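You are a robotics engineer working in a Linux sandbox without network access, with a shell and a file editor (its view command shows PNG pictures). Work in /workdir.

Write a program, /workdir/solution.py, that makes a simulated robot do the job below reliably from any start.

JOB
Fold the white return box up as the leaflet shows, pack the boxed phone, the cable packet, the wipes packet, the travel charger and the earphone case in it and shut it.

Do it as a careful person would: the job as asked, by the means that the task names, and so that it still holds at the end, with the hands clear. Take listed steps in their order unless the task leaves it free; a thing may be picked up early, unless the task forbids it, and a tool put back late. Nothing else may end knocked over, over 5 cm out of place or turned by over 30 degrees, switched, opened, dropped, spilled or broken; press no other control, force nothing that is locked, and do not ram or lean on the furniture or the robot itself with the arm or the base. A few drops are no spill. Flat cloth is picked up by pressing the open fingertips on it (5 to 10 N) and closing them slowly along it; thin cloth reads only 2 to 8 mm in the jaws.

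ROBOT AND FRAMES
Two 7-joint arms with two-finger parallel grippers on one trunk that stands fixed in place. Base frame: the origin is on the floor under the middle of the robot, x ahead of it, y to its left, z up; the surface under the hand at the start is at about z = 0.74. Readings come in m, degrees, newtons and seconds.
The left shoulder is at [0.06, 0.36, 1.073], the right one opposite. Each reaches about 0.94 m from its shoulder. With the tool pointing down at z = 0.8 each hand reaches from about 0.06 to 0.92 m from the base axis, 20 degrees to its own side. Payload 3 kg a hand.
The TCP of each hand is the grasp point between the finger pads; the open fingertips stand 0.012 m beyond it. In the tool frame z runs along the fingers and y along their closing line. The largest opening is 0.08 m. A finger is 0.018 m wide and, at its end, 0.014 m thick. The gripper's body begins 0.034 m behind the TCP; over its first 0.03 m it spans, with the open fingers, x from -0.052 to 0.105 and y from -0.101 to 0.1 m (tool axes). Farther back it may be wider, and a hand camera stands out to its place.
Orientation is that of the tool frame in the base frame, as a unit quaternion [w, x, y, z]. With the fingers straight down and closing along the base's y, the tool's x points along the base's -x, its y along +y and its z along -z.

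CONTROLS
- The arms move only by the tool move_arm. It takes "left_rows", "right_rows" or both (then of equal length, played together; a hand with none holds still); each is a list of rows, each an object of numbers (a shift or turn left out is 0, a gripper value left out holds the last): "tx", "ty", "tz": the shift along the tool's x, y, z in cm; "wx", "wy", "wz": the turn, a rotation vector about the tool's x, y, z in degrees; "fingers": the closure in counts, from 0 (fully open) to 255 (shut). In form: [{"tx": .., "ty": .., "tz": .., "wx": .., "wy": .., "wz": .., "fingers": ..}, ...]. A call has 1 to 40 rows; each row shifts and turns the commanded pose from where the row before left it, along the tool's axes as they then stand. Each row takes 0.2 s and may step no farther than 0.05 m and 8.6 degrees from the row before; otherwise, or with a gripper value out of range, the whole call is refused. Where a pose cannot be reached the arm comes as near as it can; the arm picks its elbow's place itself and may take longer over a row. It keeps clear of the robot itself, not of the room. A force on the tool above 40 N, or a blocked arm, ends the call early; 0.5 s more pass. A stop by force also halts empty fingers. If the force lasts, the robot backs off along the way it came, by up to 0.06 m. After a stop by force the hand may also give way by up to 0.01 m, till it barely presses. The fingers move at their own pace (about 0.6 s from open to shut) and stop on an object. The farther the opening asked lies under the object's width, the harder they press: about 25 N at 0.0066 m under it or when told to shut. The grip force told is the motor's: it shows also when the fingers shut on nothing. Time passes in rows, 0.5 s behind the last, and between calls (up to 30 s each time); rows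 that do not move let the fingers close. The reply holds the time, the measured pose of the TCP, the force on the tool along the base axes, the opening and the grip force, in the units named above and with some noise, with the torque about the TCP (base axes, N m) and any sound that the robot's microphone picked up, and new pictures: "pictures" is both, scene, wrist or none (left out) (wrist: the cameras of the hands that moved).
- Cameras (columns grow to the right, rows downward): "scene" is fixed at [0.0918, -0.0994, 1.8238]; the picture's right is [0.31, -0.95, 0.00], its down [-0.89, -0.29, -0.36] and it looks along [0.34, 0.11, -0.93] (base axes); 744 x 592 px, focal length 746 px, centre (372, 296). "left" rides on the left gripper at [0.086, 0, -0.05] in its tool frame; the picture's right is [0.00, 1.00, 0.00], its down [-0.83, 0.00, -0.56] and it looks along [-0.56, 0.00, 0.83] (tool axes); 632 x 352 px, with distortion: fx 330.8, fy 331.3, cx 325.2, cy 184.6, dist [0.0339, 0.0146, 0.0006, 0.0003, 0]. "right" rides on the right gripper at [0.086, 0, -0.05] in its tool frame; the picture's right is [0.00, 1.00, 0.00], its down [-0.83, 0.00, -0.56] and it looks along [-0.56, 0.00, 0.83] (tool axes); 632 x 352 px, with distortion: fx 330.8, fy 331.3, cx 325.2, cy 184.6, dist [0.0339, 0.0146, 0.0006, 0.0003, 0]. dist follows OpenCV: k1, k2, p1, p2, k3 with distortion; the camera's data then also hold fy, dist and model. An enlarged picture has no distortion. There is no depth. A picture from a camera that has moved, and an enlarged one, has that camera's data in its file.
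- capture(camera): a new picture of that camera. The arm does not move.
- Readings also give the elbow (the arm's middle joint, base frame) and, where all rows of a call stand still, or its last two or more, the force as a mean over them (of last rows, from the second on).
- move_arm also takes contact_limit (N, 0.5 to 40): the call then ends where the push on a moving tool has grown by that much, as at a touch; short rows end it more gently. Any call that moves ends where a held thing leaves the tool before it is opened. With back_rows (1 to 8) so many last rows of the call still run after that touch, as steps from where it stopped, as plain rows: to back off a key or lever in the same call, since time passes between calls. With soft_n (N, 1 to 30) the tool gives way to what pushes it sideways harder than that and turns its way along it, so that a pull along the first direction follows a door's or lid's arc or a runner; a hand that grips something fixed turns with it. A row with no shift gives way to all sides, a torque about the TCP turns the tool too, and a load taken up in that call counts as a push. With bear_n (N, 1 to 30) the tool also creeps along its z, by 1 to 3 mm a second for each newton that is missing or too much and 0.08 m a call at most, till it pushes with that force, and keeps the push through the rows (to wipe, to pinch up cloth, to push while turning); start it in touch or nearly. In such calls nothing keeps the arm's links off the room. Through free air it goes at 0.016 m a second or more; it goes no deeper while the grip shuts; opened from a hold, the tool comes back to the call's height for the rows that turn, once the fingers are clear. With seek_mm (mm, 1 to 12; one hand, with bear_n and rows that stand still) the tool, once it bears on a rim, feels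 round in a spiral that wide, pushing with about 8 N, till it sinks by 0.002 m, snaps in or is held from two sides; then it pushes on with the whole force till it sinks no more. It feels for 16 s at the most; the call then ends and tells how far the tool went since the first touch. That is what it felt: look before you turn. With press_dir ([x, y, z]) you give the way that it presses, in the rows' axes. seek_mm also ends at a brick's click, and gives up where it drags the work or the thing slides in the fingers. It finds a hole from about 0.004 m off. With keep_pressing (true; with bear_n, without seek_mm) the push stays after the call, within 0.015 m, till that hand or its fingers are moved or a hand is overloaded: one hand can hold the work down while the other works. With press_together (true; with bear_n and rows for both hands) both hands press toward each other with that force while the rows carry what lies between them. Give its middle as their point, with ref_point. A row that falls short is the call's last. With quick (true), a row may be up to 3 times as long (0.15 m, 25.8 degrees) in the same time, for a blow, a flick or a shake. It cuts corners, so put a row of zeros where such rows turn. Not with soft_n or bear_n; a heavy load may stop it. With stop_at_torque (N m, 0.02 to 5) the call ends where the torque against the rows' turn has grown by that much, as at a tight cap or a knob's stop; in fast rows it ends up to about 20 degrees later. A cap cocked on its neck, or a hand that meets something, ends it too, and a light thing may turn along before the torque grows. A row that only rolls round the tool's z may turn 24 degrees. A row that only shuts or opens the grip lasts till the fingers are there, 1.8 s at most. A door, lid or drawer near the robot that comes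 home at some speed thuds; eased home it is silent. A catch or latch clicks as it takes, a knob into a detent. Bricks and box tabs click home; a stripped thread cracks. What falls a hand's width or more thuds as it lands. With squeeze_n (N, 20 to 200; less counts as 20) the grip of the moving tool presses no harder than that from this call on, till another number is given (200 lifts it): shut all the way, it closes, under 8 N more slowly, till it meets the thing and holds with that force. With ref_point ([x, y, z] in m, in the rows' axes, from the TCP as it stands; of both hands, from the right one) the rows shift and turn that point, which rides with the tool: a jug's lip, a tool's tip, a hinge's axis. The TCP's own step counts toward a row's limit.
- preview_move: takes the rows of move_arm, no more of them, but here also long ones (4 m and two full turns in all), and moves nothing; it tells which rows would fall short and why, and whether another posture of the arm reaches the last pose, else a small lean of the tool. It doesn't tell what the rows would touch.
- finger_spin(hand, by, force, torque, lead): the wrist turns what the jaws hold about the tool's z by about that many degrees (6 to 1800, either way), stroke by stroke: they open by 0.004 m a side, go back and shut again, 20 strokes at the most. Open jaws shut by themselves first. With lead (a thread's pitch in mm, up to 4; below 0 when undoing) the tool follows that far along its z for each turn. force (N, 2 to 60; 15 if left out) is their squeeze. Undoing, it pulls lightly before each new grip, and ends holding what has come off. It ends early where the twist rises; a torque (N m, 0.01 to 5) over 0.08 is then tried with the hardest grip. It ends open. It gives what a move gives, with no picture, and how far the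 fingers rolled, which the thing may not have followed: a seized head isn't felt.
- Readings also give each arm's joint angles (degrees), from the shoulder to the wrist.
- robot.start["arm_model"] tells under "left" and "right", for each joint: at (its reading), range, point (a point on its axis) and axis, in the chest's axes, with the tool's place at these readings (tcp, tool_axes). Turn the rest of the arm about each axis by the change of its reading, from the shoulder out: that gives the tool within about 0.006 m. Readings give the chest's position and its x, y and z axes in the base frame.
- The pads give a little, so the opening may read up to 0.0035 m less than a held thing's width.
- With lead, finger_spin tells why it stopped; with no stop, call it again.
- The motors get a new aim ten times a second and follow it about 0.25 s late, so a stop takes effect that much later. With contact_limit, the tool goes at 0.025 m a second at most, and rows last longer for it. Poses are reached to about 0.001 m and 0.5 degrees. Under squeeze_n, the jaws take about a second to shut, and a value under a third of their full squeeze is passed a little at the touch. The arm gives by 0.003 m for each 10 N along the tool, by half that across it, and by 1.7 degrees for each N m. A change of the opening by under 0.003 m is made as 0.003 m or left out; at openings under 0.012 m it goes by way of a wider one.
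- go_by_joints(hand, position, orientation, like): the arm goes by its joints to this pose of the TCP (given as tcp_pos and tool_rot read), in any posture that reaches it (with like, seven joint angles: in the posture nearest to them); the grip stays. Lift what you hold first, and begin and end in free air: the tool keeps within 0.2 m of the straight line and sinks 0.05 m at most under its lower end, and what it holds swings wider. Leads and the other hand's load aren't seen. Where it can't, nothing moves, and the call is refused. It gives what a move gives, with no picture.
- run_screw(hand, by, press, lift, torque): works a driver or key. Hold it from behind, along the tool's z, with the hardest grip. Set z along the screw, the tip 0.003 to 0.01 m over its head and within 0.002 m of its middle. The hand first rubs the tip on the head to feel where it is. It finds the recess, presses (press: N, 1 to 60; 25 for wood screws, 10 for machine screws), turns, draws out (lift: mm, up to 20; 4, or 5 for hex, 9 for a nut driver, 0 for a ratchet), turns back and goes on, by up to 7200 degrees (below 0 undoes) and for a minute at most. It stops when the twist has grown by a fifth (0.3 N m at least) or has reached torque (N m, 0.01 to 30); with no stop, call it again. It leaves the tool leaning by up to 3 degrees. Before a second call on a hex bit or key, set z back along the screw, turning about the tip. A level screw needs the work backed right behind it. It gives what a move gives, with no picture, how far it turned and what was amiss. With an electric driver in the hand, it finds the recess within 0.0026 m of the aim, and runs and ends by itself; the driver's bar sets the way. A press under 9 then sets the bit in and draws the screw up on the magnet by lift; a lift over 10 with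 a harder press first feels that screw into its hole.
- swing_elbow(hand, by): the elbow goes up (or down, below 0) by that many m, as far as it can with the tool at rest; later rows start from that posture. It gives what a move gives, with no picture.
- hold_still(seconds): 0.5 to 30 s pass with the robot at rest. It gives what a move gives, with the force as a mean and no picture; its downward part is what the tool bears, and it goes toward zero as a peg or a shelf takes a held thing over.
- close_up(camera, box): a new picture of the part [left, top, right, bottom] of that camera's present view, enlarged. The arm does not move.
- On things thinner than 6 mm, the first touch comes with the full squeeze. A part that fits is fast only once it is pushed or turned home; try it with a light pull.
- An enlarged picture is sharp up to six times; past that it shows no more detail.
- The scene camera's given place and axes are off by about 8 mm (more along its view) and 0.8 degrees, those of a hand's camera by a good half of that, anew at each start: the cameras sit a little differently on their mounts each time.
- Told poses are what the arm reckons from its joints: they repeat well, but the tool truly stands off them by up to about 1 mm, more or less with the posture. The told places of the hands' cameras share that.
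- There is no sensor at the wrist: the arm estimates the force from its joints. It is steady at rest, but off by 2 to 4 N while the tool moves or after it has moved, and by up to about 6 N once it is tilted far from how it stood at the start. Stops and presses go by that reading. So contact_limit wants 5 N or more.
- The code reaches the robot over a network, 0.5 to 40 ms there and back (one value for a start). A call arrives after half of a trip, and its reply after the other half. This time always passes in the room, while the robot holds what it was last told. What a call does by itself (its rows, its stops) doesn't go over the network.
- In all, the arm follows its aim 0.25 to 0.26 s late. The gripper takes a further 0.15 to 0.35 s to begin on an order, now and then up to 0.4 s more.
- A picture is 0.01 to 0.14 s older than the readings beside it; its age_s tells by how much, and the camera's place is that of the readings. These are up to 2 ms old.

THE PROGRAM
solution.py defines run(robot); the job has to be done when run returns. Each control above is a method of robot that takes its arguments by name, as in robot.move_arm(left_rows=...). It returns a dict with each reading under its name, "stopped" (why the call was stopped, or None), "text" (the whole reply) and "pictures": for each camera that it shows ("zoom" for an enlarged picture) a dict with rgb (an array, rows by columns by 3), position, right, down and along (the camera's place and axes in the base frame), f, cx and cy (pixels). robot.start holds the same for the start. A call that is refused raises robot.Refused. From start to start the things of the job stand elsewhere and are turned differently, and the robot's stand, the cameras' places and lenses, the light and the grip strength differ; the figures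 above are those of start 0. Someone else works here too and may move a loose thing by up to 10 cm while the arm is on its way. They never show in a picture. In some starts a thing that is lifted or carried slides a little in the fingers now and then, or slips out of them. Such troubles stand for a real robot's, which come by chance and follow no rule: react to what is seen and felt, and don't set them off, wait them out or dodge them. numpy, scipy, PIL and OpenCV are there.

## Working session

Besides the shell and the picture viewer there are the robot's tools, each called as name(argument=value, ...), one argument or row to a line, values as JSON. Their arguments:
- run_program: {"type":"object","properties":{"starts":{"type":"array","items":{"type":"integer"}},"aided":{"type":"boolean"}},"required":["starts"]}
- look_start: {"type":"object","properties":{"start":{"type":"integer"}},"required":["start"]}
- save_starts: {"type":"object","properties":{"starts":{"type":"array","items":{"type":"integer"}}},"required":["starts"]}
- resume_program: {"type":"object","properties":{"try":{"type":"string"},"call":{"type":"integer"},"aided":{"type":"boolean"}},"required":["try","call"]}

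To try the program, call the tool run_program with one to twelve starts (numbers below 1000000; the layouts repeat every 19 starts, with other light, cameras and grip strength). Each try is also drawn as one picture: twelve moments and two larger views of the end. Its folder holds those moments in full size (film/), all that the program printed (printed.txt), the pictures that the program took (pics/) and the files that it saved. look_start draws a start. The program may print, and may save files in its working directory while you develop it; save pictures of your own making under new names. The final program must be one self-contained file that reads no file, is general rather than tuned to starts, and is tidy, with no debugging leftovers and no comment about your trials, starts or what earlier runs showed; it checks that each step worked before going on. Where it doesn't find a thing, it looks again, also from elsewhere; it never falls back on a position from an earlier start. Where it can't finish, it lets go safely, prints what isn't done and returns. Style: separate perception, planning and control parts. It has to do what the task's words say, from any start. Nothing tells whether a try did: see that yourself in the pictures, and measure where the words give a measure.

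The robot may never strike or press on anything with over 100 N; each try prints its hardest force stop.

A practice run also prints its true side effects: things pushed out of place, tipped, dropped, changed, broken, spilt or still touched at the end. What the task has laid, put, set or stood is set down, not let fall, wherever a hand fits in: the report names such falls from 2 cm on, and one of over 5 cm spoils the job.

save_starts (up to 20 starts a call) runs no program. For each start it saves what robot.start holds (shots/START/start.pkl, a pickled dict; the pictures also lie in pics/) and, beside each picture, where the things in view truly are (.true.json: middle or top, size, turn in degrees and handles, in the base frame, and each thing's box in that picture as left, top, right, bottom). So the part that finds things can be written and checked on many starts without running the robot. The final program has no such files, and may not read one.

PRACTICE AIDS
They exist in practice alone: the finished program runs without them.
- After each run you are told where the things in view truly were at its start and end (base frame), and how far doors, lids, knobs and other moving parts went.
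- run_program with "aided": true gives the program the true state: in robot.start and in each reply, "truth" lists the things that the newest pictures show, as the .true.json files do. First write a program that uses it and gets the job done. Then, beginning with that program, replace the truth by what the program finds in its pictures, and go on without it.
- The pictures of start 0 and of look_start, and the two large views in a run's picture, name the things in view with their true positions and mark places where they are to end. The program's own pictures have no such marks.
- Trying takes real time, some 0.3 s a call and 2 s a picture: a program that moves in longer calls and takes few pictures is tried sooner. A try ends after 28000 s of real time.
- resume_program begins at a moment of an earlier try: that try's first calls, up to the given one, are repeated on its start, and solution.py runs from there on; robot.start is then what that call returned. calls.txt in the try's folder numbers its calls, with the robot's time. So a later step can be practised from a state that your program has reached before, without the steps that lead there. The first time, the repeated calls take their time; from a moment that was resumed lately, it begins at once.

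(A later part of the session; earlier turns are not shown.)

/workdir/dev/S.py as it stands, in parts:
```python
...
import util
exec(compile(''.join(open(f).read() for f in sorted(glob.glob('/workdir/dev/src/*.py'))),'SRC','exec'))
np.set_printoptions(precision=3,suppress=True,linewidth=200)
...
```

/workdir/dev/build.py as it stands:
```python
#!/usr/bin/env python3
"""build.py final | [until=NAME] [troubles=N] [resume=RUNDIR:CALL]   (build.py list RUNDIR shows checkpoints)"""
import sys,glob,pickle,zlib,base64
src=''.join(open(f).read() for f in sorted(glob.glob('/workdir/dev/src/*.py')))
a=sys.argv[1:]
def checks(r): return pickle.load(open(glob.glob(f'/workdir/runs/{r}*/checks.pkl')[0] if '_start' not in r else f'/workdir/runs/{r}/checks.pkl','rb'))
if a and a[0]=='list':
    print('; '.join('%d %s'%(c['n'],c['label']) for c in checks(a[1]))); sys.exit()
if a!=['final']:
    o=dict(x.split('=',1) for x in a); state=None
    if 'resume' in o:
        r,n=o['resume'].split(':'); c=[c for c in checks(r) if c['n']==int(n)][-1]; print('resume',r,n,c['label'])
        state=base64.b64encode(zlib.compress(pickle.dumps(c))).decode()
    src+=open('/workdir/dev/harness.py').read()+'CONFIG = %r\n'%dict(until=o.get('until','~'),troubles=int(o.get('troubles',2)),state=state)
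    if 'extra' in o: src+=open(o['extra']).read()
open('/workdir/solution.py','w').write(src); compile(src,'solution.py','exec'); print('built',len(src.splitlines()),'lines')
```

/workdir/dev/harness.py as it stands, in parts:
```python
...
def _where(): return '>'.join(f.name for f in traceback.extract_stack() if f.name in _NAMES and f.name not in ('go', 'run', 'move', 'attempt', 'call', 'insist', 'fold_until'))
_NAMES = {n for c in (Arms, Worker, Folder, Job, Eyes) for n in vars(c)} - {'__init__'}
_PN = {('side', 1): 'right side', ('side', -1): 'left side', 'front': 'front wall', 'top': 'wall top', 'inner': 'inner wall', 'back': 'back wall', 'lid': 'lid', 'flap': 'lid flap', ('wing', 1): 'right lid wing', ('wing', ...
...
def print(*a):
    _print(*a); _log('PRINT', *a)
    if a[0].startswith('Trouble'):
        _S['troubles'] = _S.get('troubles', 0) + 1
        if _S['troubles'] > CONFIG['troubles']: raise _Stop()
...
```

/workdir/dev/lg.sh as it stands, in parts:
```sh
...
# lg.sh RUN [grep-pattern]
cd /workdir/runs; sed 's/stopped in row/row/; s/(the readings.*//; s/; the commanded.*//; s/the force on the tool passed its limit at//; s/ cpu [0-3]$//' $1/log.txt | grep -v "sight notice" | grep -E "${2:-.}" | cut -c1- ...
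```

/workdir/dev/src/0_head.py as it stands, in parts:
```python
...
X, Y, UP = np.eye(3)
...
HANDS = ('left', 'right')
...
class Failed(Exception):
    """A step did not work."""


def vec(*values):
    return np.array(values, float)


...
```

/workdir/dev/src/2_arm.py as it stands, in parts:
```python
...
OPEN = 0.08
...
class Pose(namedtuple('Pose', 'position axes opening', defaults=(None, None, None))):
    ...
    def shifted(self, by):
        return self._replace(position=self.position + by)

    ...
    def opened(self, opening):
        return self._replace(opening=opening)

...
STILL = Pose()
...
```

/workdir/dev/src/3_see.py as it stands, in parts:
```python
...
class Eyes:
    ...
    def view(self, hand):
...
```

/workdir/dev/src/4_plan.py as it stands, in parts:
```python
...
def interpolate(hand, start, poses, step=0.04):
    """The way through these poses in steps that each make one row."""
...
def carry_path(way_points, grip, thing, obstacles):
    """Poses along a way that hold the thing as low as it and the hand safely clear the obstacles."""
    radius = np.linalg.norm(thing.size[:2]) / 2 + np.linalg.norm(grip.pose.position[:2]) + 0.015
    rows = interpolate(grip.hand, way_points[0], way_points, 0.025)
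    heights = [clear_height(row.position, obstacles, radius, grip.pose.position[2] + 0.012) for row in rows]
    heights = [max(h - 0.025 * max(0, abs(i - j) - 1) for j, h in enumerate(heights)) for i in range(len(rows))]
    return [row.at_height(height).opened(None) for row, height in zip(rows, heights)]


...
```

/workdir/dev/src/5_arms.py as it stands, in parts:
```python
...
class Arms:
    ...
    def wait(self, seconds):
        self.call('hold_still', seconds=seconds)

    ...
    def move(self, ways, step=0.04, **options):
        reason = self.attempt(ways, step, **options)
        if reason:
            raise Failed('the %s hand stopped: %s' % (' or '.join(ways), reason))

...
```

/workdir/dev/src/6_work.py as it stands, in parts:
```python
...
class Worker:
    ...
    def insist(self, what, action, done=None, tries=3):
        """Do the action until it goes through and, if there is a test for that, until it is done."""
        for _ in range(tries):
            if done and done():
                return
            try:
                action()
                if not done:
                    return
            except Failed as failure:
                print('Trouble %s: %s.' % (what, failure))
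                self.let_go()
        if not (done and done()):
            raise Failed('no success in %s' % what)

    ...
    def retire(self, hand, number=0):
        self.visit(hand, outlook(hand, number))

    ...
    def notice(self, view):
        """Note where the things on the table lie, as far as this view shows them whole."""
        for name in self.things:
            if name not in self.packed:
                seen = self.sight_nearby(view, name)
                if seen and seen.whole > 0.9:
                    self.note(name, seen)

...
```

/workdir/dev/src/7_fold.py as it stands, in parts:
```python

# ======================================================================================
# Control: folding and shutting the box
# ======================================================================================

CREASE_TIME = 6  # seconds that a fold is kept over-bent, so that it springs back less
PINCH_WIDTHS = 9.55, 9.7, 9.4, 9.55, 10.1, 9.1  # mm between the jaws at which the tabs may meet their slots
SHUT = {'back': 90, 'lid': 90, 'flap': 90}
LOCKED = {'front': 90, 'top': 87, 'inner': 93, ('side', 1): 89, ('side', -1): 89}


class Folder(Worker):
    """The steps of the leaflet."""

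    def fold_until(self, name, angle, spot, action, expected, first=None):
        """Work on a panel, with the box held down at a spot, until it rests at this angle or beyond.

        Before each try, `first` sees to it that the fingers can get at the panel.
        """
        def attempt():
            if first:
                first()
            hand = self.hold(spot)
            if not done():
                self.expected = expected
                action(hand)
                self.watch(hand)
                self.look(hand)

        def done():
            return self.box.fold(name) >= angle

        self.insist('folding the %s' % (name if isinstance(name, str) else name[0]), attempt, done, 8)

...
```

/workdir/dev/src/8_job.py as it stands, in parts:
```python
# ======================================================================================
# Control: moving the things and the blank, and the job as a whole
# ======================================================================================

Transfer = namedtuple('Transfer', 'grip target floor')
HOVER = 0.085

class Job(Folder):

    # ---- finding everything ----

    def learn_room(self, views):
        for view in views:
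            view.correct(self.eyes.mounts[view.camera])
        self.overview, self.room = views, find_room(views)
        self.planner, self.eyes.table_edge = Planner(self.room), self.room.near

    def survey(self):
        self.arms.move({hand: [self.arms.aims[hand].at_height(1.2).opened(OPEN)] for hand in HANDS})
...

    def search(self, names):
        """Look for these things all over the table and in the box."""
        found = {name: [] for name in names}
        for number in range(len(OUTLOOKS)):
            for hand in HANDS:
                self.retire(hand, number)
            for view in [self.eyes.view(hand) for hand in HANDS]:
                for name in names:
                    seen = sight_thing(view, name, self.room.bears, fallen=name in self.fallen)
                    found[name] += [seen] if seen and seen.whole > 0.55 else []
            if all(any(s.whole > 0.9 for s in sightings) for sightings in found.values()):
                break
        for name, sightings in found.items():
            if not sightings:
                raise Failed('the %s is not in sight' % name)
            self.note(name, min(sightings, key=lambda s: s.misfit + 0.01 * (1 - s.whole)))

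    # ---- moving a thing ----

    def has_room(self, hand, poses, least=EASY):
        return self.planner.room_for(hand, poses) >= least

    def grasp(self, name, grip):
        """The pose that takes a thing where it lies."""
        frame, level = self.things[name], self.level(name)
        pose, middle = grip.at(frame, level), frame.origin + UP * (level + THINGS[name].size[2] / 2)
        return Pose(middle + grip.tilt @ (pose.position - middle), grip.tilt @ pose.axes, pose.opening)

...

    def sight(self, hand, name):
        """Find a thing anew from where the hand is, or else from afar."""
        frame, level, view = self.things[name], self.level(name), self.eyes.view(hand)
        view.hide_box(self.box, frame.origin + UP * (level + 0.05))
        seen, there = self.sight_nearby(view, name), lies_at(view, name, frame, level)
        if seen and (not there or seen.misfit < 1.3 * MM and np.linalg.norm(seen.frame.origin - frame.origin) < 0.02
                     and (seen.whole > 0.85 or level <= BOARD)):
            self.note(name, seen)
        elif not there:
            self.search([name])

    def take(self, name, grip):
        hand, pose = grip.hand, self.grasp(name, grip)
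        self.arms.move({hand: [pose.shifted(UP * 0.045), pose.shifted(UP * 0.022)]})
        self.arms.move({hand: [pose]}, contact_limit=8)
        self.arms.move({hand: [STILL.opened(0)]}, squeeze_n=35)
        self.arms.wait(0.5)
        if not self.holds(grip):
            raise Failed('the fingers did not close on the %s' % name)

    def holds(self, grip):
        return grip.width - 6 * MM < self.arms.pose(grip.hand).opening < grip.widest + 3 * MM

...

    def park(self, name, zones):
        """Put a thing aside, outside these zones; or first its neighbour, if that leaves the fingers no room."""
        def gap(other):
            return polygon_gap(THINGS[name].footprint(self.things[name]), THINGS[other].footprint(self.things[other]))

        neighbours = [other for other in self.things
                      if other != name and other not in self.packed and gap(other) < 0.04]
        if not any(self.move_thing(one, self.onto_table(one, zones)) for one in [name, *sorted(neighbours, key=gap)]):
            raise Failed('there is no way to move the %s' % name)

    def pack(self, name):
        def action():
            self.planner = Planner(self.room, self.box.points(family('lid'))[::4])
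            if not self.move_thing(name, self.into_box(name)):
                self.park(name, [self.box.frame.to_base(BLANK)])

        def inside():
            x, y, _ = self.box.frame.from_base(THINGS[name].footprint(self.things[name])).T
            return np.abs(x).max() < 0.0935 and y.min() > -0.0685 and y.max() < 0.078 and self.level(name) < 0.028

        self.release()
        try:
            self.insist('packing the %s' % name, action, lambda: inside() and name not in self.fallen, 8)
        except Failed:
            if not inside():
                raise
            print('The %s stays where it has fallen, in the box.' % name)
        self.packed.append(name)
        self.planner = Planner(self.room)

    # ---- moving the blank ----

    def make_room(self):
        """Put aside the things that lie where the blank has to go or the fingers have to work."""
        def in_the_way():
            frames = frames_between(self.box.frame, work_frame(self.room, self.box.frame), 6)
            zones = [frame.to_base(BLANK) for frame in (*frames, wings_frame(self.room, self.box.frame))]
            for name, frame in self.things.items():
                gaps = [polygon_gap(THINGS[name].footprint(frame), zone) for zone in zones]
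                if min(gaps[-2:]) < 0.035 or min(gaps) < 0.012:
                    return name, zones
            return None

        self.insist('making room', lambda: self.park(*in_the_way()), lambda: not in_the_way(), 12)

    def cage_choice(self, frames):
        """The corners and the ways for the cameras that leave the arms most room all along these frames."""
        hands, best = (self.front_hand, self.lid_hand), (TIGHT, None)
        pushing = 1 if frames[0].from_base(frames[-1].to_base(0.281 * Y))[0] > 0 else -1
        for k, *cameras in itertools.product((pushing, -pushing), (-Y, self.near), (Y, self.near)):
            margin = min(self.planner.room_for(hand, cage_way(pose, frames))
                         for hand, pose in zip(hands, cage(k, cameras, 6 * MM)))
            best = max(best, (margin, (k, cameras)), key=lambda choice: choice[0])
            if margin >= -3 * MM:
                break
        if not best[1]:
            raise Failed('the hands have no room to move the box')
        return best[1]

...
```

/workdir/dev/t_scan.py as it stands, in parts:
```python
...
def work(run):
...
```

View /workdir/pics/s.png

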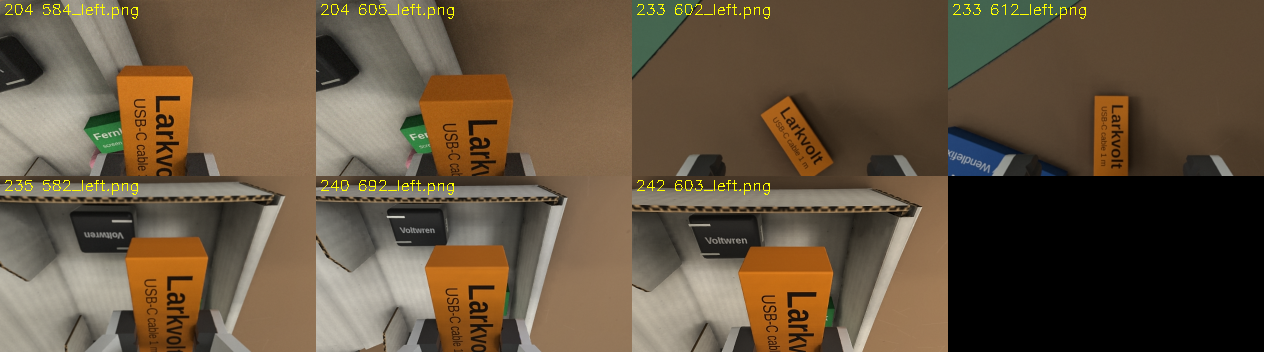

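```bash
cd /workdir; cp -r dev/src dev/src_v3; python3 - <<'E'
import re
p='/workdir/dev/src/'
def sub(f,a,b):
    s=open(p+f).read(); assert s.count(a)==1,(f,a,s.count(a)); open(p+f,'w').write(s.replace(a,b))

sub('0_head.py','''    """A step did not work."""
''','''    """A step did not work."""


class GivenUp(Failed):
    """A step did not work in any of its tries."""
''')
sub('6_work.py','''            except Failed as failure:
                print('Trouble''','''            except GivenUp:
                raise
            except Failed as failure:
                print('Trouble''')
sub('6_work.py',"raise Failed('no success in %s' % what)","raise GivenUp('no success in %s' % what)")
sub('4_plan.py','''    """Poses along a way that hold the thing as low as it and the hand safely clear the obstacles."""
    radius = np.linalg.norm(thing.size[:2]) / 2 + np.linalg.norm(grip.pose.position[:2]) + 0.015
    rows = interpolate(grip.hand, way_points[0], way_points, 0.025)
''','''    """Poses along a way that hold the thing low, yet clear of the obstacles even if it tilts in the fingers."""
    radius = np.linalg.norm(thing.size[:2]) / 2 + np.linalg.norm(grip.pose.position[:2]) + 0.015
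    rows, obstacles = interpolate(grip.hand, way_points[0], way_points, 0.025), obstacles + UP * radius / 4
''')
sub('8_job.py','''        hand, pose = grip.hand, self.grasp(name, grip)
        self.arms.move({hand: [pose.shifted(UP * 0.045), pose.shifted(UP * 0.022)]})
        self.arms.move({hand: [pose]}, contact_limit=8)
        self.arms.move({hand: [STILL.opened(0)]}, squeeze_n=35)
        self.arms.wait(0.5)
        if not self.holds(grip):
            raise Failed('the fingers did not close on the %s' % name)
''','''        """Close the fingers on a thing; if that fails, see where it lies now."""
        hand, pose = grip.hand, self.grasp(name, grip)
        try:
            self.arms.move({hand: [pose.shifted(UP * 0.045), pose.shifted(UP * 0.022)]})
            self.arms.move({hand: [pose]}, contact_limit=8)
            self.arms.move({hand: [STILL.opened(0)]}, squeeze_n=35)
            self.arms.wait(0.5)
            if not self.holds(grip):
                raise Failed('the fingers did not close on the %s' % name)
        except Failed:
            self.arms.attempt({hand: [STILL.opened(pose.opening)]})
            self.arms.move({hand: [pose.shifted(UP * HOVER), STILL.opened(OPEN), STILL]})
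            self.sight(hand, name)
            raise
''')
sub('7_fold.py','class Folder(Worker):','class Folder(Mover):')
sub('7_fold.py','''        def attempt():
            if first:
                first()
''','''        def attempt():
            if next(tries) > 2 and not self.held:
                self.clear_way()
            if first:
                first()
''')
sub('7_fold.py','''        self.insist('folding the %s' % (name if isinstance(name, str) else name[0]), attempt, done, 8)''',
'''        tries = itertools.count(1)
        self.insist('folding the %s' % (name if isinstance(name, str) else name[0]), attempt, done, 12)''')

s=open(p+'8_job.py').read()
def cut(a,b):
    global s
    i=s.index(a); j=s.index(b,i); t=s[i:j]; s=s[:i]+s[j:]; return t
search=cut('    def search(self, names):','    # ---- moving a thing ----')
moving=cut('    # ---- moving a thing ----','    # ---- moving the blank ----')
room=cut('    def make_room(self):','    def cage_choice(')
cut('Transfer = namedtuple','class Job(Folder):')
i=moving.index('    def sight(self, hand, name):'); j=moving.index('    def take(self')
sight=moving[i:j]; moving=moving[:i]+moving[j:]
i=moving.index('    def pack(self, name):'); pack=moving[i:]; moving=moving[:i]
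i=moving.index('    def park(self, name, zones):'); park=moving[i:]; moving=moving[:i]
clear='''    def clear_way(self):
        """See from above whether a thing has come to lie in the way of the fingers, and put it aside."""
        for number in (1, 0):
            for hand in HANDS:
                self.retire(hand, number)
            for hand in HANDS:
                self.notice(self.eyes.view(hand))
        self.make_room()

'''
mover='''

# ======================================================================================
# Control: moving the things
# ======================================================================================

Transfer = namedtuple('Transfer', 'grip target floor')
HOVER = 0.085


class Mover(Worker):
    """Finds the things, puts them aside and packs them."""

    # ---- finding things ----

'''+search+sight+moving+'    # ---- clearing and packing ----\n\n'+park+room+clear+pack.rstrip('\n')+'\n'
open(p+'6x_move.py','w').write(mover)
s=s.replace('# Control: moving the things and the blank, and the job as a whole','# Control: the job as a whole')
s=s.replace('class Job(Folder):\n\n    # ---- finding everything ----','class Job(Folder):\n    """Finds the flat box, lays it between the hands and takes the steps in their order."""\n\n    # ---- finding the box ----')
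open(p+'8_job.py','w').write(s)
h=open('/workdir/dev/harness.py').read(); open('/workdir/dev/harness.py','w').write(h.replace('(Arms, Worker, Folder, Job, Eyes)','(Arms, Worker, Mover, Folder, Job, Eyes)'))
E
ls dev/src; python3 -c "
import glob; print(sorted(glob.glob('/workdir/dev/src/*.py')))"; cat dev/S.py; cat dev/src/8_job.py | head -30; grep -n "def \|^class\|# ----" dev/src/6x_move.py; grep -n "STILL =" -B3 -A3 dev/src/2_arm.py; grep -n "^class Pose" -A48 dev/src/2_arm.py
```

```text
0_head.py
1_models.py
2_arm.py
3_see.py
4_plan.py
5_arms.py
6_work.py
6x_move.py
7_fold.py
8_job.py
['/workdir/dev/src/0_head.py', '/workdir/dev/src/1_models.py', '/workdir/dev/src/2_arm.py', '/workdir/dev/src/3_see.py', '/workdir/dev/src/4_plan.py', '/workdir/dev/src/5_arms.py', '/workdir/dev/src/6_work.py', '/workdir/dev/src/6x_move.py', '/workdir/dev/src/7_fold.py', '/workdir/dev/src/8_job.py']
import glob,sys,json,os
sys.path.insert(0,'/workdir/dev')
import util
exec(compile(''.join(open(f).read() for f in sorted(glob.glob('/workdir/dev/src/*.py'))),'SRC','exec'))
np.set_printoptions(precision=3,suppress=True,linewidth=200)
def draw(view,box,reach=3*MM,scale=1):
    im=cv2.resize(view.rgb.astype(np.uint8),None,fx=scale,fy=scale,interpolation=cv2.INTER_CUBIC)
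    u=cv2.resize(view.usable,None,fx=scale,fy=scale,interpolation=cv2.INTER_NEAREST); im[u==0]//=2
    t=trace_rim(view,box,reach); pl=box.placements(); A,S=(np.array(a)[t.panel] for a in zip(*pl.values()))
    for p,o in zip(view.project(np.einsum('nij,nj->ni',A,t.flat)+S),t.offset):
        cv2.circle(im,tuple(np.rint((p+.5)*scale-.5).astype(int)),1,(255,0,0) if np.isnan(o) else (0,200,0) if abs(o)<1.2*MM else (0,0,255),-1)
    return im


# ======================================================================================
# Control: the job as a whole
# ======================================================================================

class Job(Folder):
    """Finds the flat box, lays it between the hands and takes the steps in their order."""

    # ---- finding the box ----

    def learn_room(self, views):
        for view in views:
            view.correct(self.eyes.mounts[view.camera])
        self.overview, self.room = views, find_room(views)
        self.planner, self.eyes.table_edge = Planner(self.room), self.room.near

    def survey(self):
        self.arms.move({hand: [self.arms.aims[hand].at_height(1.2).opened(OPEN)] for hand in HANDS})
        views = []
        for number in (1, 0, 2, 3):
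            self.arms.move({hand: [outlook(hand, number)] for hand in HANDS})
            views += [self.eyes.view(hand) for hand in HANDS]
            if number != 1:
                self.eyes.learn_colours(views)
                self.box = self.eyes.find_blank(views[-4:])
                if self.box:
                    return self.learn_room(views)
        raise Failed('the flat box is not in sight')

11:class Mover(Worker):
14:    # ---- finding things ----
16:    def search(self, names):
33:    def sight(self, hand, name):
44:    # ---- moving a thing ----
46:    def has_room(self, hand, poses, least=EASY):
49:    def grasp(self, name, grip):
55:    def carry_way(self, name, transfer, least):
65:    def free_grips(self, name, spans, offset=0.0, attitudes=ATTITUDES[:1]):
79:    def into_box(self, name):
86:    def onto_table(self, name, zones):
88:        def handy(place):
101:    def move_thing(self, name, transfers):
103:        def crosses(transfer):
123:    def take(self, name, grip):
139:    def holds(self, grip):
142:    def put(self, name, transfer, path):
164:    def set_down(self, name, grip, place):
174:    def find_fallen(self, hand, name):
182:    # ---- clearing and packing ----
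184:    def park(self, name, zones):
186:        def gap(other):
194:    def make_room(self):
196:        def in_the_way():
207:    def clear_way(self):
216:    def pack(self, name):
217:        def action():
222:        def inside():
62-        return np.where(beyond.max(-1) > 0, np.linalg.norm(beyond.clip(0), axis=-1), beyond.max(-1)).min()
63-
64-
65:STILL = Pose()
66-
67-
68-def tool(camera, lean=None, angle=0):
30:class Pose(namedtuple('Pose', 'position axes opening', defaults=(None, None, None))):
31-    """A pose of the TCP with the jaws' opening; what is None stays as it was."""
32-
33-    def shifted(self, by):
34-        return self._replace(position=self.position + by)
35-
36-    def at_height(self, z):
37-        return self._replace(position=vec(*self.position[:2], z))
38-
39-    def opened(self, opening):
40-        return self._replace(opening=opening)
41-
42-    def to_base(self, frame):
43-        return Pose(None if self.position is None else frame.to_base(self.position),
44-                    None if self.axes is None else frame.axes @ self.axes, self.opening)
45-
46-    def from_base(self, frame):
47-        return Pose(frame.from_base(self.position), frame.axes.T @ self.axes, self.opening)
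48-
49-    def tip_corners(self):
50-        half = self.opening / 2 + FINGER_THICKNESS
51-        return self.position + (rectangle(-HALF_FINGER, HALF_FINGER, -half, half) + UP * TIP) @ self.axes.T
52-
53-    def gap(self, points):
54-        """How near the hand and its fingers come to any of these points."""
55-        half = self.opening / 2 / MM
56-        blocks = np.array([(-21, 21, 0, 101, -62, -34), (-31, 31, 0, 101, -100, -62), (-52, -28, 0, 16, -84, -44),
57-                           (31, 107, 0, 13, -80, -46), (-9, 9, half, half + 16, -12, 12.4),
58-                           (-10, 10, half, half + 26, -34, -12)]) * MM
59-        local = (points - self.position) @ self.axes
60-        local[:, 1] = np.abs(local[:, 1])
61-        beyond = np.maximum(blocks[:, None, ::2] - local, local - blocks[:, None, 1::2])
62-        return np.where(beyond.max(-1) > 0, np.linalg.norm(beyond.clip(0), axis=-1), beyond.max(-1)).min()
63-
64-
65-STILL = Pose()
66-
67-
68-def tool(camera, lean=None, angle=0):
69-    """Tool axes with the fingers down, the camera toward `camera` and the hand leaning toward `lean`."""
70-    axes = np.column_stack([camera, np.cross(-UP, camera), -UP])
71-    return axes if lean is None else turn(np.cross(UP, lean), angle) @ axes
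72-
73-
74-class Posture:
75-    """One arm at given joint angles."""
76-
77-    def __init__(self, hand, joints):
78-        self.hand, self.joints = hand, np.array(joints, float)
```

```bash
cd /workdir; ls -d runs/07[0-3]*; for d in runs/071_*; do grep -h "force on the tool passed" -B3 $d/moves.txt | grep -v capture | sed -e 's/q\[[^]]*\]//' -e 's/(the readings.*//' | cut -c1-230; echo; done | head -90
```

```text
runs/070_start19
runs/070_start21
runs/070_start22
runs/070_start24
runs/070_start25
runs/070_start26
runs/070_start28
runs/070_start31
runs/070_start33
runs/070_start34
runs/070_start36
runs/070_start42
runs/071_start19
runs/071_start27
runs/071_start38
runs/071_start39
runs/071_start43
runs/071_start48
runs/071_start49
runs/071_start51
runs/071_start53
runs/071_start54
runs/071_start55
runs/071_start56
runs/072_start49
runs/073_start38
433 t656.0 move_arm fold_lid_rims>bend>lift H[4 -4 29] T[0.0 -0.4 -0.1] | r [109.7 225.6 34.2] F[2 0 -0] w79.6   
434 t657.4 move_arm fold_lid_rims>bend>lift H[4 -3 28] T[0.0 -0.4 -0.1] | r [109.9 226.1 14.2] F[-1 -1 8] w79.0   
435 t660.3 move_arm fold_lid_rims>bend>lift H[3 -3 28] T[0.0 -0.4 -0.1] | r [105.3 225.8 14.0] F[9 1 12] w80.0   
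436 t661.6 move_arm fold_lid_rims>bend>lift H[0 -2 3] T[0.2 -0.2 -0.1] | r [102.3 226.4 13.9] F[1 0 0] w79.6  stopped in row 3 (right hand): the force on the tool passed its limit at 40 N 


124 t181.2 move_arm fold_sides>lift l [122.1 -65.0 13.4] F[-3 -0 3] w80.0  | H[-0 2 23] T[0.3 -0.1 0.1]  
125 t184.2 move_arm fold_sides>lift l [115.1 -64.6 13.5] F[5 -0 8] w80.0  | H[-1 2 23] T[0.3 -0.1 0.1]  
126 t185.3 move_arm fold_sides>lift l [114.8 -64.6 13.5] F[10 -1 8] w80.0  | H[-1 2 23] T[0.3 -0.1 0.1]  
127 t188.2 move_arm fold_sides>lift l [112.5 -65.2 22.0] F[-2 1 1] w80.0  | H[-0 0 2] T[0.2 0.0 0.0] stopped in row 12 (right hand): the force on the tool passed its limit at 40 N 
--
429 t659.0 move_arm fold_lid_rims>bend>lift H[5 -5 27] T[-0.3 -0.3 0.1] | r [110.4 225.2 34.8] F[1 0 1] w79.8   
430 t660.3 move_arm fold_lid_rims>bend>lift H[4 -4 26] T[-0.3 -0.4 0.1] | r [110.3 226.4 14.0] F[-6 -0 15] w78.9   
431 t663.2 move_arm fold_lid_rims>bend>lift H[3 -3 25] T[-0.3 -0.4 0.1] | r [109.2 226.2 13.7] F[15 0 20] w80.0   
432 t664.2 move_arm fold_lid_rims>bend>lift H[-0 -0 3] T[-0.4 -0.1 0.1] | r [104.8 225.8 14.2] F[0 -0 2] w79.8  stopped in row 3 (right hand): the force on the tool passed its limit at 40 N 
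--
454 t697.3 move_arm fold_lid_rims>bend>lift H[3 -1 28] T[-0.6 -0.5 -0.0] | r [110.3 225.4 34.9] F[1 -0 1] w79.8   
455 t698.6 move_arm fold_lid_rims>bend>lift H[3 -2 28] T[-0.6 -0.5 -0.0] | r [110.7 225.8 14.2] F[-4 -1 13] w79.1   
456 t701.5 move_arm fold_lid_rims>bend>lift H[2 -1 27] T[-0.6 -0.5 -0.0] | r [105.3 226.1 13.9] F[8 1 14] w80.0   
457 t702.5 move_arm fold_lid_rims>bend>lift H[-1 -2 4] T[-0.4 -0.1 0.0] | r [102.5 225.9 14.0] F[1 -0 1] w79.8  stopped in row 3 (right hand): the force on the tool passed its limit at 40 N 
--
476 t728.6 go_by_joints fold_lid_rims>bend>lift>approach>travel>swing H[2 -5 27] T[-0.2 -0.5 0.1] | r [111.2 225.7 118.1] F[-0 -1 -0] w79.8   
477 t729.8 move_arm fold_lid_rims>bend>lift H[3 -5 28] T[-0.2 -0.4 -0.0] | r [110.5 225.6 34.5] F[0 -0 0] w79.8   
478 t731.2 move_arm fold_lid_rims>bend>lift H[2 -4 27] T[-0.2 -0.4 -0.0] | r [111.0 225.8 13.7] F[-2 -1 15] w79.4   
479 t733.1 move_arm fold_lid_rims>bend>lift H[-4 0 4] T[-0.2 -0.3 -0.1] | r [108.6 226.1 14.0] F[1 0 1] w79.8  stopped in row 8 (right hand): the force on the tool passed its limit at 40 N 



104 t134.6 move_arm fold_sides>lift l [-122.6 -65.3 14.0] F[3 1 3] w79.5  | H[2 1 22] T[0.3 0.0 -0.1]  
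105 t137.5 move_arm fold_sides>lift l [-115.0 -65.2 13.7] F[-5 0 2] w80.1  | H[2 2 23] T[0.3 0.0 -0.1]  
106 t138.6 move_arm fold_sides>lift l [-114.5 -65.7 13.7] F[-13 1 -0] w80.1  | H[3 2 23] T[0.3 0.0 -0.1]  
107 t141.7 move_arm fold_sides>lift l [-111.9 -66.9 27.0] F[0 1 0] w80.1  | H[1 1 1] T[0.0 0.1 0.0] stopped in row 13 (right hand): the force on the tool passed its limit at 40 N 

107 t134.4 move_arm fold_sides>lift l [115.4 -64.9 13.6] F[6 -2 7] w80.1  | H[5 2 25] T[0.3 -0.1 0.0]  
108 t135.6 move_arm fold_sides>lift l [113.6 -64.3 13.7] F[9 -2 8] w80.1  | H[5 1 25] T[0.3 -0.1 0.0]  
109 t136.7 move_arm fold_sides>lift l [113.4 -64.3 13.6] F[15 -2 10] w80.1  | H[4 1 25] T[0.3 -0.1 0.0]  
110 t138.3 move_arm fold_sides>lift l [112.5 -64.4 13.6] F[1 -0 2] w79.8  | H[-0 1 4] T[0.2 0.1 0.1] stopped in row 6 (right hand): the force on the tool passed its limit at 40 N 
--
130 t159.6 move_arm fold_sides>lift l [114.8 -64.7 13.8] F[3 -1 6] w80.1  | H[6 4 26] T[0.4 -0.1 0.1]  
131 t160.7 move_arm fold_sides>lift l [114.0 -64.7 13.6] F[8 -0 8] w80.1  | H[5 4 26] T[0.4 -0.0 0.1]  
132 t161.8 move_arm fold_sides>lift l [113.7 -64.7 13.6] F[16 -1 8] w80.1  | H[5 3 26] T[0.4 -0.1 0.1]  
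133 t163.5 move_arm fold_sides>lift l [111.3 -65.8 13.5] F[0 -1 2] w79.8  | H[0 -0 5] T[0.2 -0.0 0.0] stopped in row 7 (right hand): the force on the tool passed its limit at 40 N 
```

```bash
cd /workdir; python3 - <<'E'
p='/workdir/dev/src/6x_move.py'; s=open(p).read()
s=s.replace("self.arms.move({hand: [pose.shifted(UP * HOVER), STILL.opened(OPEN), STILL]})\n            self.sight","self.arms.move({hand: [pose.shifted(UP * HOVER)]})\n            self.sight")
open(p,'w').write(s)
E
cat > dev/x_blind.py <<'E'
def _take(self, name, grip):
    hand, pose = grip.hand, self.grasp(name, grip)
    self.arms.move({hand: [pose.shifted(UP * 0.045), pose.shifted(UP * 0.022)]})
    self.arms.move({hand: [pose]}, contact_limit=8)
    self.arms.move({hand: [STILL.opened(0)]}, squeeze_n=35)
    self.arms.wait(0.5)
    if not self.holds(grip):
        raise Failed('the fingers did not close on the %s' % name)
Job.take = _take
E
cat dev/fake.py | head -50; python3 dev/build.py final; cp solution.py dev/final_v4.py; (time python3 dev/fake.py 9) 2>&1 | tail -30
```

```text
#!/usr/bin/env python3
"""kinematic dry run of src/*: fake.py START..."""
import sys,pickle,traceback,time
from S import *
import S as G
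def caller(name):
    f=sys._getframe()
    while f:
        if f.f_code.co_name==name: return f.f_locals
        f=f.f_back
def where():
    return '>'.join(f'{f.name}' for f in traceback.extract_stack() if f.filename=='SRC' and f.name not in('go','run','move','attempt','call','<lambda>','insist','fold_until'))
def room_of(st):
    f=f'/workdir/shots/room_{st%19}.pkl'
    if os.path.exists(f): r=pickle.load(open(f,'rb')); return Room(*r[:3],Frame(*r[3]))
    V=[View(util.load(f'/workdir/shots/{st}/pics/000_{c}.png'),c,None if c=='scene' else .08) for c in('scene','left','right')]
    for v in V: v.balance(table_colour([v]))
    if st==1: return Room(.33,-.68,.454,Frame(.8,-.05,0))
    r=real_find_room(V[:1]); g=ground_grid(r.near+.03,r.near+.55,-.95,0,.004); px=V[0].project(g)
    b=cv2.morphologyEx((V[0].at(V[0].brown*V[0].usable,px)).astype(np.uint8),cv2.MORPH_OPEN,np.ones((5,5),np.uint8))
    n,l,stt,_=cv2.connectedComponentsWithStats(b); b=(b>0)&(stt[l,4]>300); ys=g[0,:,1]
    return r._replace(right=r.left-1.108)
real_find_room=find_room; RP=Planner.posture_for; RT=Planner.trip
class Fake:
    class Refused(Exception): pass
    def __init__(s,st):
        S0=pickle.load(open(f'/workdir/shots/{st}/start.pkl','rb')); s.T=util.truth(st); s.room=room_of(st); s.st=st
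        s.P={h:Posture(h,S0[h+'_joint angles']) for h in HANDS}
        s.cmd={h:Pose(vec(*S0[h+'_tcp_pos']),np.diag([-1.,1,-1]),.08) for h in HANDS}; s.t=0; s.n=0; s.pics=0; s.start=s.reply(); s.said=set(); s.job=None
    def reply(s):
        r={'t':s.t,'stopped':None,'text':'','pictures':{h:None for h in HANDS}}
        for h in HANDS:
            p=s.cmd[h]; pos=p.position.copy(); pos[2]+=max(0,TABLE_Z-p.tip_corners()[:,2].min())
            r.update({h+'_tcp_pos':pos,h+'_tool_rot':np.roll(Rotation.from_matrix(p.axes).as_quat(),1),h+'_ft_force':[0,0,0],h+'_gripper_width':p.opening,h+'_joint angles':s.P[h].joints})
        return r
    def check(s,bad,hands):
        def note(k,v,lim):
            if v<lim: bad[k]=min(bad.get(k,9),round(float(v),3))
        B={h:s.P[h].balls() for h in HANDS}
        g=np.linalg.norm(B['left'][:,None]-B['right'],axis=2)-BALL_RADII[:,None]-BALL_RADII; both=np.outer(BALL_LINKS==6,BALL_LINKS==6)
        note('hands',g[both].min(),.008); note('arms',g[~both].min(),.02)
        for h in hands:
            note(h+' play',s.P[h].play(),4); note(h+' wall',(B[h][:,1]-BALL_RADII).min()-s.room.right,.002); note(h+' leaflet',(s.room.leaflet_gap(B[h])-BALL_RADII).min(),0)
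            note(h+' table',(B[h][:,2]-BALL_RADII).min()-TABLE_Z,.004)
            j=s.job
            if s.pts is not None and 'tuck' not in s.w: note(h+' arm-box',(np.linalg.norm(s.pts[::3,None]-B[h][BALL_LINKS<6],axis=2)-BALL_RADII[BALL_LINKS<6]).min(),.008)
            if j and j.things:
                me=(caller('move_thing') or {}).get('name')
                for n,f in j.things.items():
                    if n!=me: note(h+' '+n,s.cmd[h].gap(THINGS[n].points(f)+UP*j.floor_under(f)),.002)
built 2341 lines
START 9 [ 0.282 -0.678  0.43 ] [ 0.76 -0.15  3.  ] box [ 0.5  -0.01] -157.0 work [   0.51     0.035 -180.   ]
   park cable packet left [  0.72   0.13 174.  ] -> [  0.66   0.29 174.  ] lean 0
   park travel charger right [ 0.36 -0.34 20.  ] -> [ 0.42 -0.37 20.  ] lean 15
   slow pack the travel charger 47
   end t=786 calls=538 pics=100 cpu=61

real	1m1.979s
user	1m1.339s
sys	0m0.121s
```

```bash
cd /workdir; python3 dev/build.py "until=raise the front wall" troubles=8 extra=dev/x_blind.py
```

```text
built 2476 lines
```

run_program(
  starts=[237],
  aided=true,
)

```text
start 237: the program ran to its end; ended at 435 s after 301 calls; force stops 2, the hardest at 40 N; side effects: rb box is still touched; picture: runs/080_start237/film.png
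truly, at the start (base frame, m): white return box middle [0.499, -0.012, 0.741], turned -157.0 degrees; boxed phone middle [0.463, 0.325, 0.748], turned 149.0 degrees; white return box inside top [0.5, -0.013, 0.743], turned -157.0 degrees; cable packet middle [0.72, 0.128, 0.75], turned 174.0 degrees; wipes packet middle [0.487, -0.516, 0.749], turned 110.0 degrees; travel charger middle [0.363, -0.34, 0.751], turned 20.0 degrees; earphone case middle [0.656, -0.532, 0.751], turned 131.0 degrees; white return box right lid wing middle [0.474, -0.255, 0.741], turned to 0.0 degrees (shut 90.0, open 0.0); white return box left side middle [0.617, 0.038, 0.741], turned to 0.0 degrees (shut 90.0, open 0.0); white return box right back ear middle [0.423, -0.161, 0.741], turned to 0.0 degrees (shut 90.0, open 0.0); white return box left back ear middle [0.659, -0.061, 0.741], turned to 0.0 degrees (shut 90.0, open 0.0); white return box left front ear middle [0.576, 0.137, 0.741], turned to -0.0 degrees (shut 90.0, open 0.0); white return box lid flap middle [0.619, -0.297, 0.741], turned to 0.0 degrees (shut 90.0, open 0.0); white return box lid middle [0.581, -0.207, 0.741], turned to 0.0 degrees (shut 90.0, open 0.0); white return box back wall middle [0.541, -0.112, 0.741], turned to -0.0 degrees (shut 90.0, open 0.0); white return box front wall middle [0.457, 0.088, 0.741], turned to -0.0 degrees (shut 90.0, open 0.0)
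truly, at the end (base frame, m): white return box middle [0.519, 0.036, 0.741], turned 179.0 degrees; boxed phone middle [0.461, 0.344, 0.748], turned 149.0 degrees; white return box inside top [0.519, 0.034, 0.743], turned 179.0 degrees; cable packet middle [0.655, 0.299, 0.75], turned 174.0 degrees; wipes packet middle [0.487, -0.516, 0.749], turned 110.0 degrees; travel charger middle [0.363, -0.34, 0.751], turned 20.0 degrees; earphone case middle [0.656, -0.532, 0.751], turned 131.0 degrees; white return box back wall middle [0.517, -0.072, 0.741], turned to 0.2 degrees (shut 90.0, open 0.0); white return box inner wall middle [0.52, 0.165, 0.81], turned to 28.2 degrees (shut 90.0, open 0.0); white return box right side middle [0.415, 0.038, 0.768], turned to 85.8 degrees (shut 90.0, open 0.0); white return box left side middle [0.623, 0.035, 0.768], turned to 83.5 degrees (shut 90.0, open 0.0); white return box wall top middle [0.52, 0.157, 0.782], turned to 3.4 degrees (shut 90.0, open 0.0); white return box left back ear middle [0.627, -0.072, 0.767], turned to -10.2 degrees (shut 90.0, open 0.0); white return box right back ear middle [0.404, -0.068, 0.767], turned to -19.2 degrees (shut 90.0, open 0.0); white return box front wall middle [0.52, 0.136, 0.761], turned to 45.4 degrees (shut 90.0, open 0.0); white return box right front ear middle [0.446, 0.115, 0.77], turned to 90.0 degrees (shut 90.0, open 0.0)
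truly, parts that move: white return box right lid wing turns from 90 (shut) to 0 (open) degrees: 0 at the start, 0 to 0.3 on the way, 0.3 at the end; white return box left side turns from 90 (shut) to 0 (open) degrees: 0 at the start, 0 to 148 on the way, 83.5 at the end; white return box right back ear turns from 90 (shut) to 0 (open) degrees: 0 at the start, -46.1 to 0.1 on the way, -19.2 at the end; white return box left back ear turns from 90 (shut) to 0 (open) degrees: 0 at the start, -27.8 to 0.1 on the way, -10.2 at the end; white return box left front ear turns from 90 (shut) to 0 (open) degrees: -0 at the start, -27.7 to 154.4 on the way, 90.9 at the end; white return box lid flap turns from 90 (shut) to 0 (open) degrees: 0 at the start, 0 to 0 on the way, 0 at the end; white return box lid turns from 90 (shut) to 0 (open) degrees: 0 at the start, -0.1 to 0.2 on the way, 0.1 at the end; white return box back wall turns from 90 (shut) to 0 (open) degrees: -0 at the start, -0.1 to 0.2 on the way, 0.2 at the end
Trouble folding the side: the left hand stopped: stopped in row 14 (right hand): the force on the tool passed its limit at 40 N (the readings are from after the stop); the commanded pose is now the measured one.
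Trouble folding the side: the left hand stopped: stopped in row 14 (right hand): the force on the tool passed its limit at 40 N (the readings are from after the stop); the commanded pose is now the measured one.
```

```bash
cd /workdir; python3 dev/build.py list 080_start237; sed -n 236,300p runs/079_start237/calls.txt | awk '{printf "%s %s %s; ",$1,$2,$4}'; echo; grep -n "put\|sight" runs/080_start237/log.txt | head; sed -n '/^2[56][0-9] /p' runs/080_start237/moves.txt | cut -c1-150 | head -30
```

```text
0 STEP find the box; 7 STEP set up the cameras; 7 setting up the cameras; 38 STEP find the things; 44 STEP lay the flat box between the hands; 44 moving the flat box; 44 making room; 60 making room; 103 STEP fold the sides up; 103 folding the side; 124 folding the side; 148 folding the side; 182 folding the side; 191 folding the side; 201 folding the side; 211 folding the side; 232 folding the side; 240 STEP fold the front ears in; 240 folding the ear; 252 folding the ear; 264 STEP raise the front wall; 264 folding the front; 264 folding the inner; 301 END
236 363.1 capture; 237 365.2 go_by_joints; 238 367.0 go_by_joints; 239 368.1 move_arm; 240 369.7 move_arm; 241 370.4 move_arm; 242 371.5 move_arm; 243 372.2 move_arm; 244 373.5 move_arm; 245 375.3 go_by_joints; 246 377.3 go_by_joints; 247 379.8 go_by_joints; 248 379.8 capture; 249 379.8 capture; 250 382.1 go_by_joints; 251 382.1 capture; 252 383.4 move_arm; 253 385.4 move_arm; 254 386.1 move_arm; 255 387.0 move_arm; 256 388.2 move_arm; 257 388.2 capture; 258 390.2 go_by_joints; 259 391.9 go_by_joints; 260 393.2 move_arm; 261 394.5 move_arm; 262 400.2 move_arm; 263 401.3 move_arm; 264 402.4 move_arm; 265 403.6 move_arm; 266 404.7 move_arm; 267 410.6 move_arm; 268 412.3 move_arm; 269 414.1 go_by_joints; 270 415.9 go_by_joints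; 271 415.9 capture; 272 418.1 go_by_joints; 273 419.9 go_by_joints; 274 421.0 move_arm; 275 422.5 move_arm; 276 423.2 move_arm; 277 424.5 move_arm; 278 425.2 move_arm; 279 426.6 move_arm; 280 428.3 go_by_joints; 281 430.9 go_by_joints; 282 432.7 go_by_joints; 283 432.7 capture; 284 432.8 capture; 285 435.0 go_by_joints; 286 435.1 capture; 287 436.4 move_arm; 288 438.4 move_arm; 289 439.1 move_arm; 290 440.0 move_arm; 291 441.1 move_arm; 292 441.2 capture; 293 443.2 go_by_joints; 294 444.9 go_by_joints; 295 446.0 move_arm; 296 447.4 move_arm; 297 452.9 move_arm; 298 454.0 move_arm; 299 454.9 move_arm; 300 456.0 move_arm; 
7:50 t59 sight move_thing cable packet err[1.7 0.2] -0.7 wh 1.00 lv 0 mf 0.2 true in box [-257.3 -45.8 10.0] -28.5
8:54 t64 put cable packet left [0.72 0.13 173.31] -> [0.66 0.30 173.67] lean 0
9:60 t71 sight put cable packet err[1.4 -0.4] -0.9 wh 1.00 lv 0 mf 0.2 true in box [-262.7 -228.7 10.0] -28.5
10:67 t81 sight move_thing boxed phone err[1.1 0.7] 0.2 wh 1.00 lv 0 mf 0.1 true in box [-95.3 -326.2 8.0] -53.5
11:71 t87 put boxed phone left [0.46 0.33 -30.82] -> [0.46 0.34 -31.03] lean 0
12:77 t93 sight put boxed phone err[1.3 0.8] 0.1 wh 1.00 lv 0 mf 0.2 true in box [-100.7 -344.5 8.0] -53.5
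250 t351.9 move_arm fold_ears>watch>visit>travel>swing l [100.5 -104.9 109.9] F[-1 1 -2] w80.0 q[-29 10 56 152 -21 24 -45] | H[4 2 26] T[0.1 -0.2 -0.1
251 t353.3 go_by_joints fold_ears>watch>visit>travel>swing l [0.3 -130.4 159.9] F[-1 1 -1] w80.0 q[-11 10 34 137 -9 36 -62] | H[4 2 26] T[0.1 -0.3 -0.
252 t353.3 capture fold_ears>look>view>picture   
253 t355.8 move_arm fold_ears>approach>travel>swing l [0.0 -130.0 160.1] F[-1 1 0] w19.9 q[-11 10 33 137 -9 35 -61] | H[3 3 26] T[0.1 -0.3 -0.1]  
254 t357.6 go_by_joints fold_ears>approach>travel>swing l [-150.7 -136.8 110.9] F[1 1 0] w19.9 q[-8 42 30 96 -19 59 -63] | H[3 2 25] T[0.1 -0.3 0.0]  
255 t358.8 move_arm fold_ears l [-151.1 -136.6 30.7] F[-1 1 1] w19.9 q[-6 50 26 94 -22 53 -62] | H[4 2 27] T[0.1 -0.2 -0.1]  
256 t363.0 move_arm fold_ears l [-92.4 -48.3 32.1] F[-0 -0 -0] w54.0 q[3 42 24 109 -29 34 -46] | H[3 2 26] T[0.1 -0.2 -0.1]  
257 t364.7 move_arm fold_ears l [-92.2 -48.5 32.2] F[-1 -0 2] w22.3 q[3 42 24 109 -29 34 -46] | H[3 2 26] T[0.1 -0.3 -0.1]  
258 t371.2 hold_still fold_ears>wait l [-92.2 -48.5 32.1] F[-1 -0 2] w22.3 q[3 42 24 109 -29 34 -46] | r [-0.3 159.5 16.4] F[3 2 26] w79.8 q[-11 36 30
259 t372.4 move_arm fold_ears l [-91.9 -48.5 32.8] F[0 -0 1] w54.3 q[3 42 24 109 -29 34 -46] | H[3 2 26] T[0.1 -0.3 -0.1]  
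260 t374.1 move_arm fold_ears l [-100.0 -105.2 89.0] F[-2 1 0] w54.3 q[-5 34 27 115 -25 37 -53] | H[3 3 26] T[0.1 -0.3 -0.1]  
261 t375.0 move_arm fold_ears>watch>visit>travel>rise l [-99.6 -105.6 110.6] F[-1 -0 -0] w54.3 q[-6 31 29 115 -23 39 -55] | H[3 2 26] T[0.1 -0.3 -0.1]
262 t376.1 move_arm fold_ears>watch>visit>travel>swing l [-100.2 -105.3 111.1] F[-0 0 -0] w80.0 q[-6 31 29 115 -23 39 -55] | H[3 2 26] T[0.1 -0.2 -0.0
263 t377.5 go_by_joints fold_ears>watch>visit>travel>swing l [0.0 -130.1 160.4] F[0 2 0] w80.0 q[-11 9 34 137 -9 35 -62] | H[3 2 26] T[0.1 -0.3 -0.1] 
264 t377.5 capture fold_ears>look>view>picture   
265 t379.1 move_arm raise_front_wall>lift>hold>inspect>release>watch>visit>travel>rise r [-0.6 158.4 108.9] F[1 1 -0] w79.8 q[-26 24 48 139 -11 20 -60
266 t380.3 go_by_joints raise_front_wall>lift>hold>inspect>release>watch>visit>travel>swing r [0.5 199.6 160.3] F[-0 0 -1] w79.8 q[-11 8 34 138 -8 35 
267 t380.3 capture raise_front_wall>lift>hold>inspect>look>view>picture   
268 t380.3 capture raise_front_wall>lift>hold>inspect>look>view>picture   
269 t382.3 go_by_joints raise_front_wall>lift>hold>approach>travel>swing r [-0.4 37.3 110.6] F[-0 2 -1] w79.8 q[-25 43 55 128 -37 18 -35]  
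```

```bash
cd /workdir; cat > dev/x_stale.py <<'E'
_restore0 = _restore
def _restore(j, s):
    _restore0(j, s); j.held = None; j.arms.aims = {h: j.arms.pose(h).opened(None) for h in HANDS}
E
python3 dev/build.py "until=roll the front" troubles=8 resume=080_start237:264 extra=dev/x_stale.py
```

```text
resume 080_start237 264 folding the inner
built 2470 lines
```

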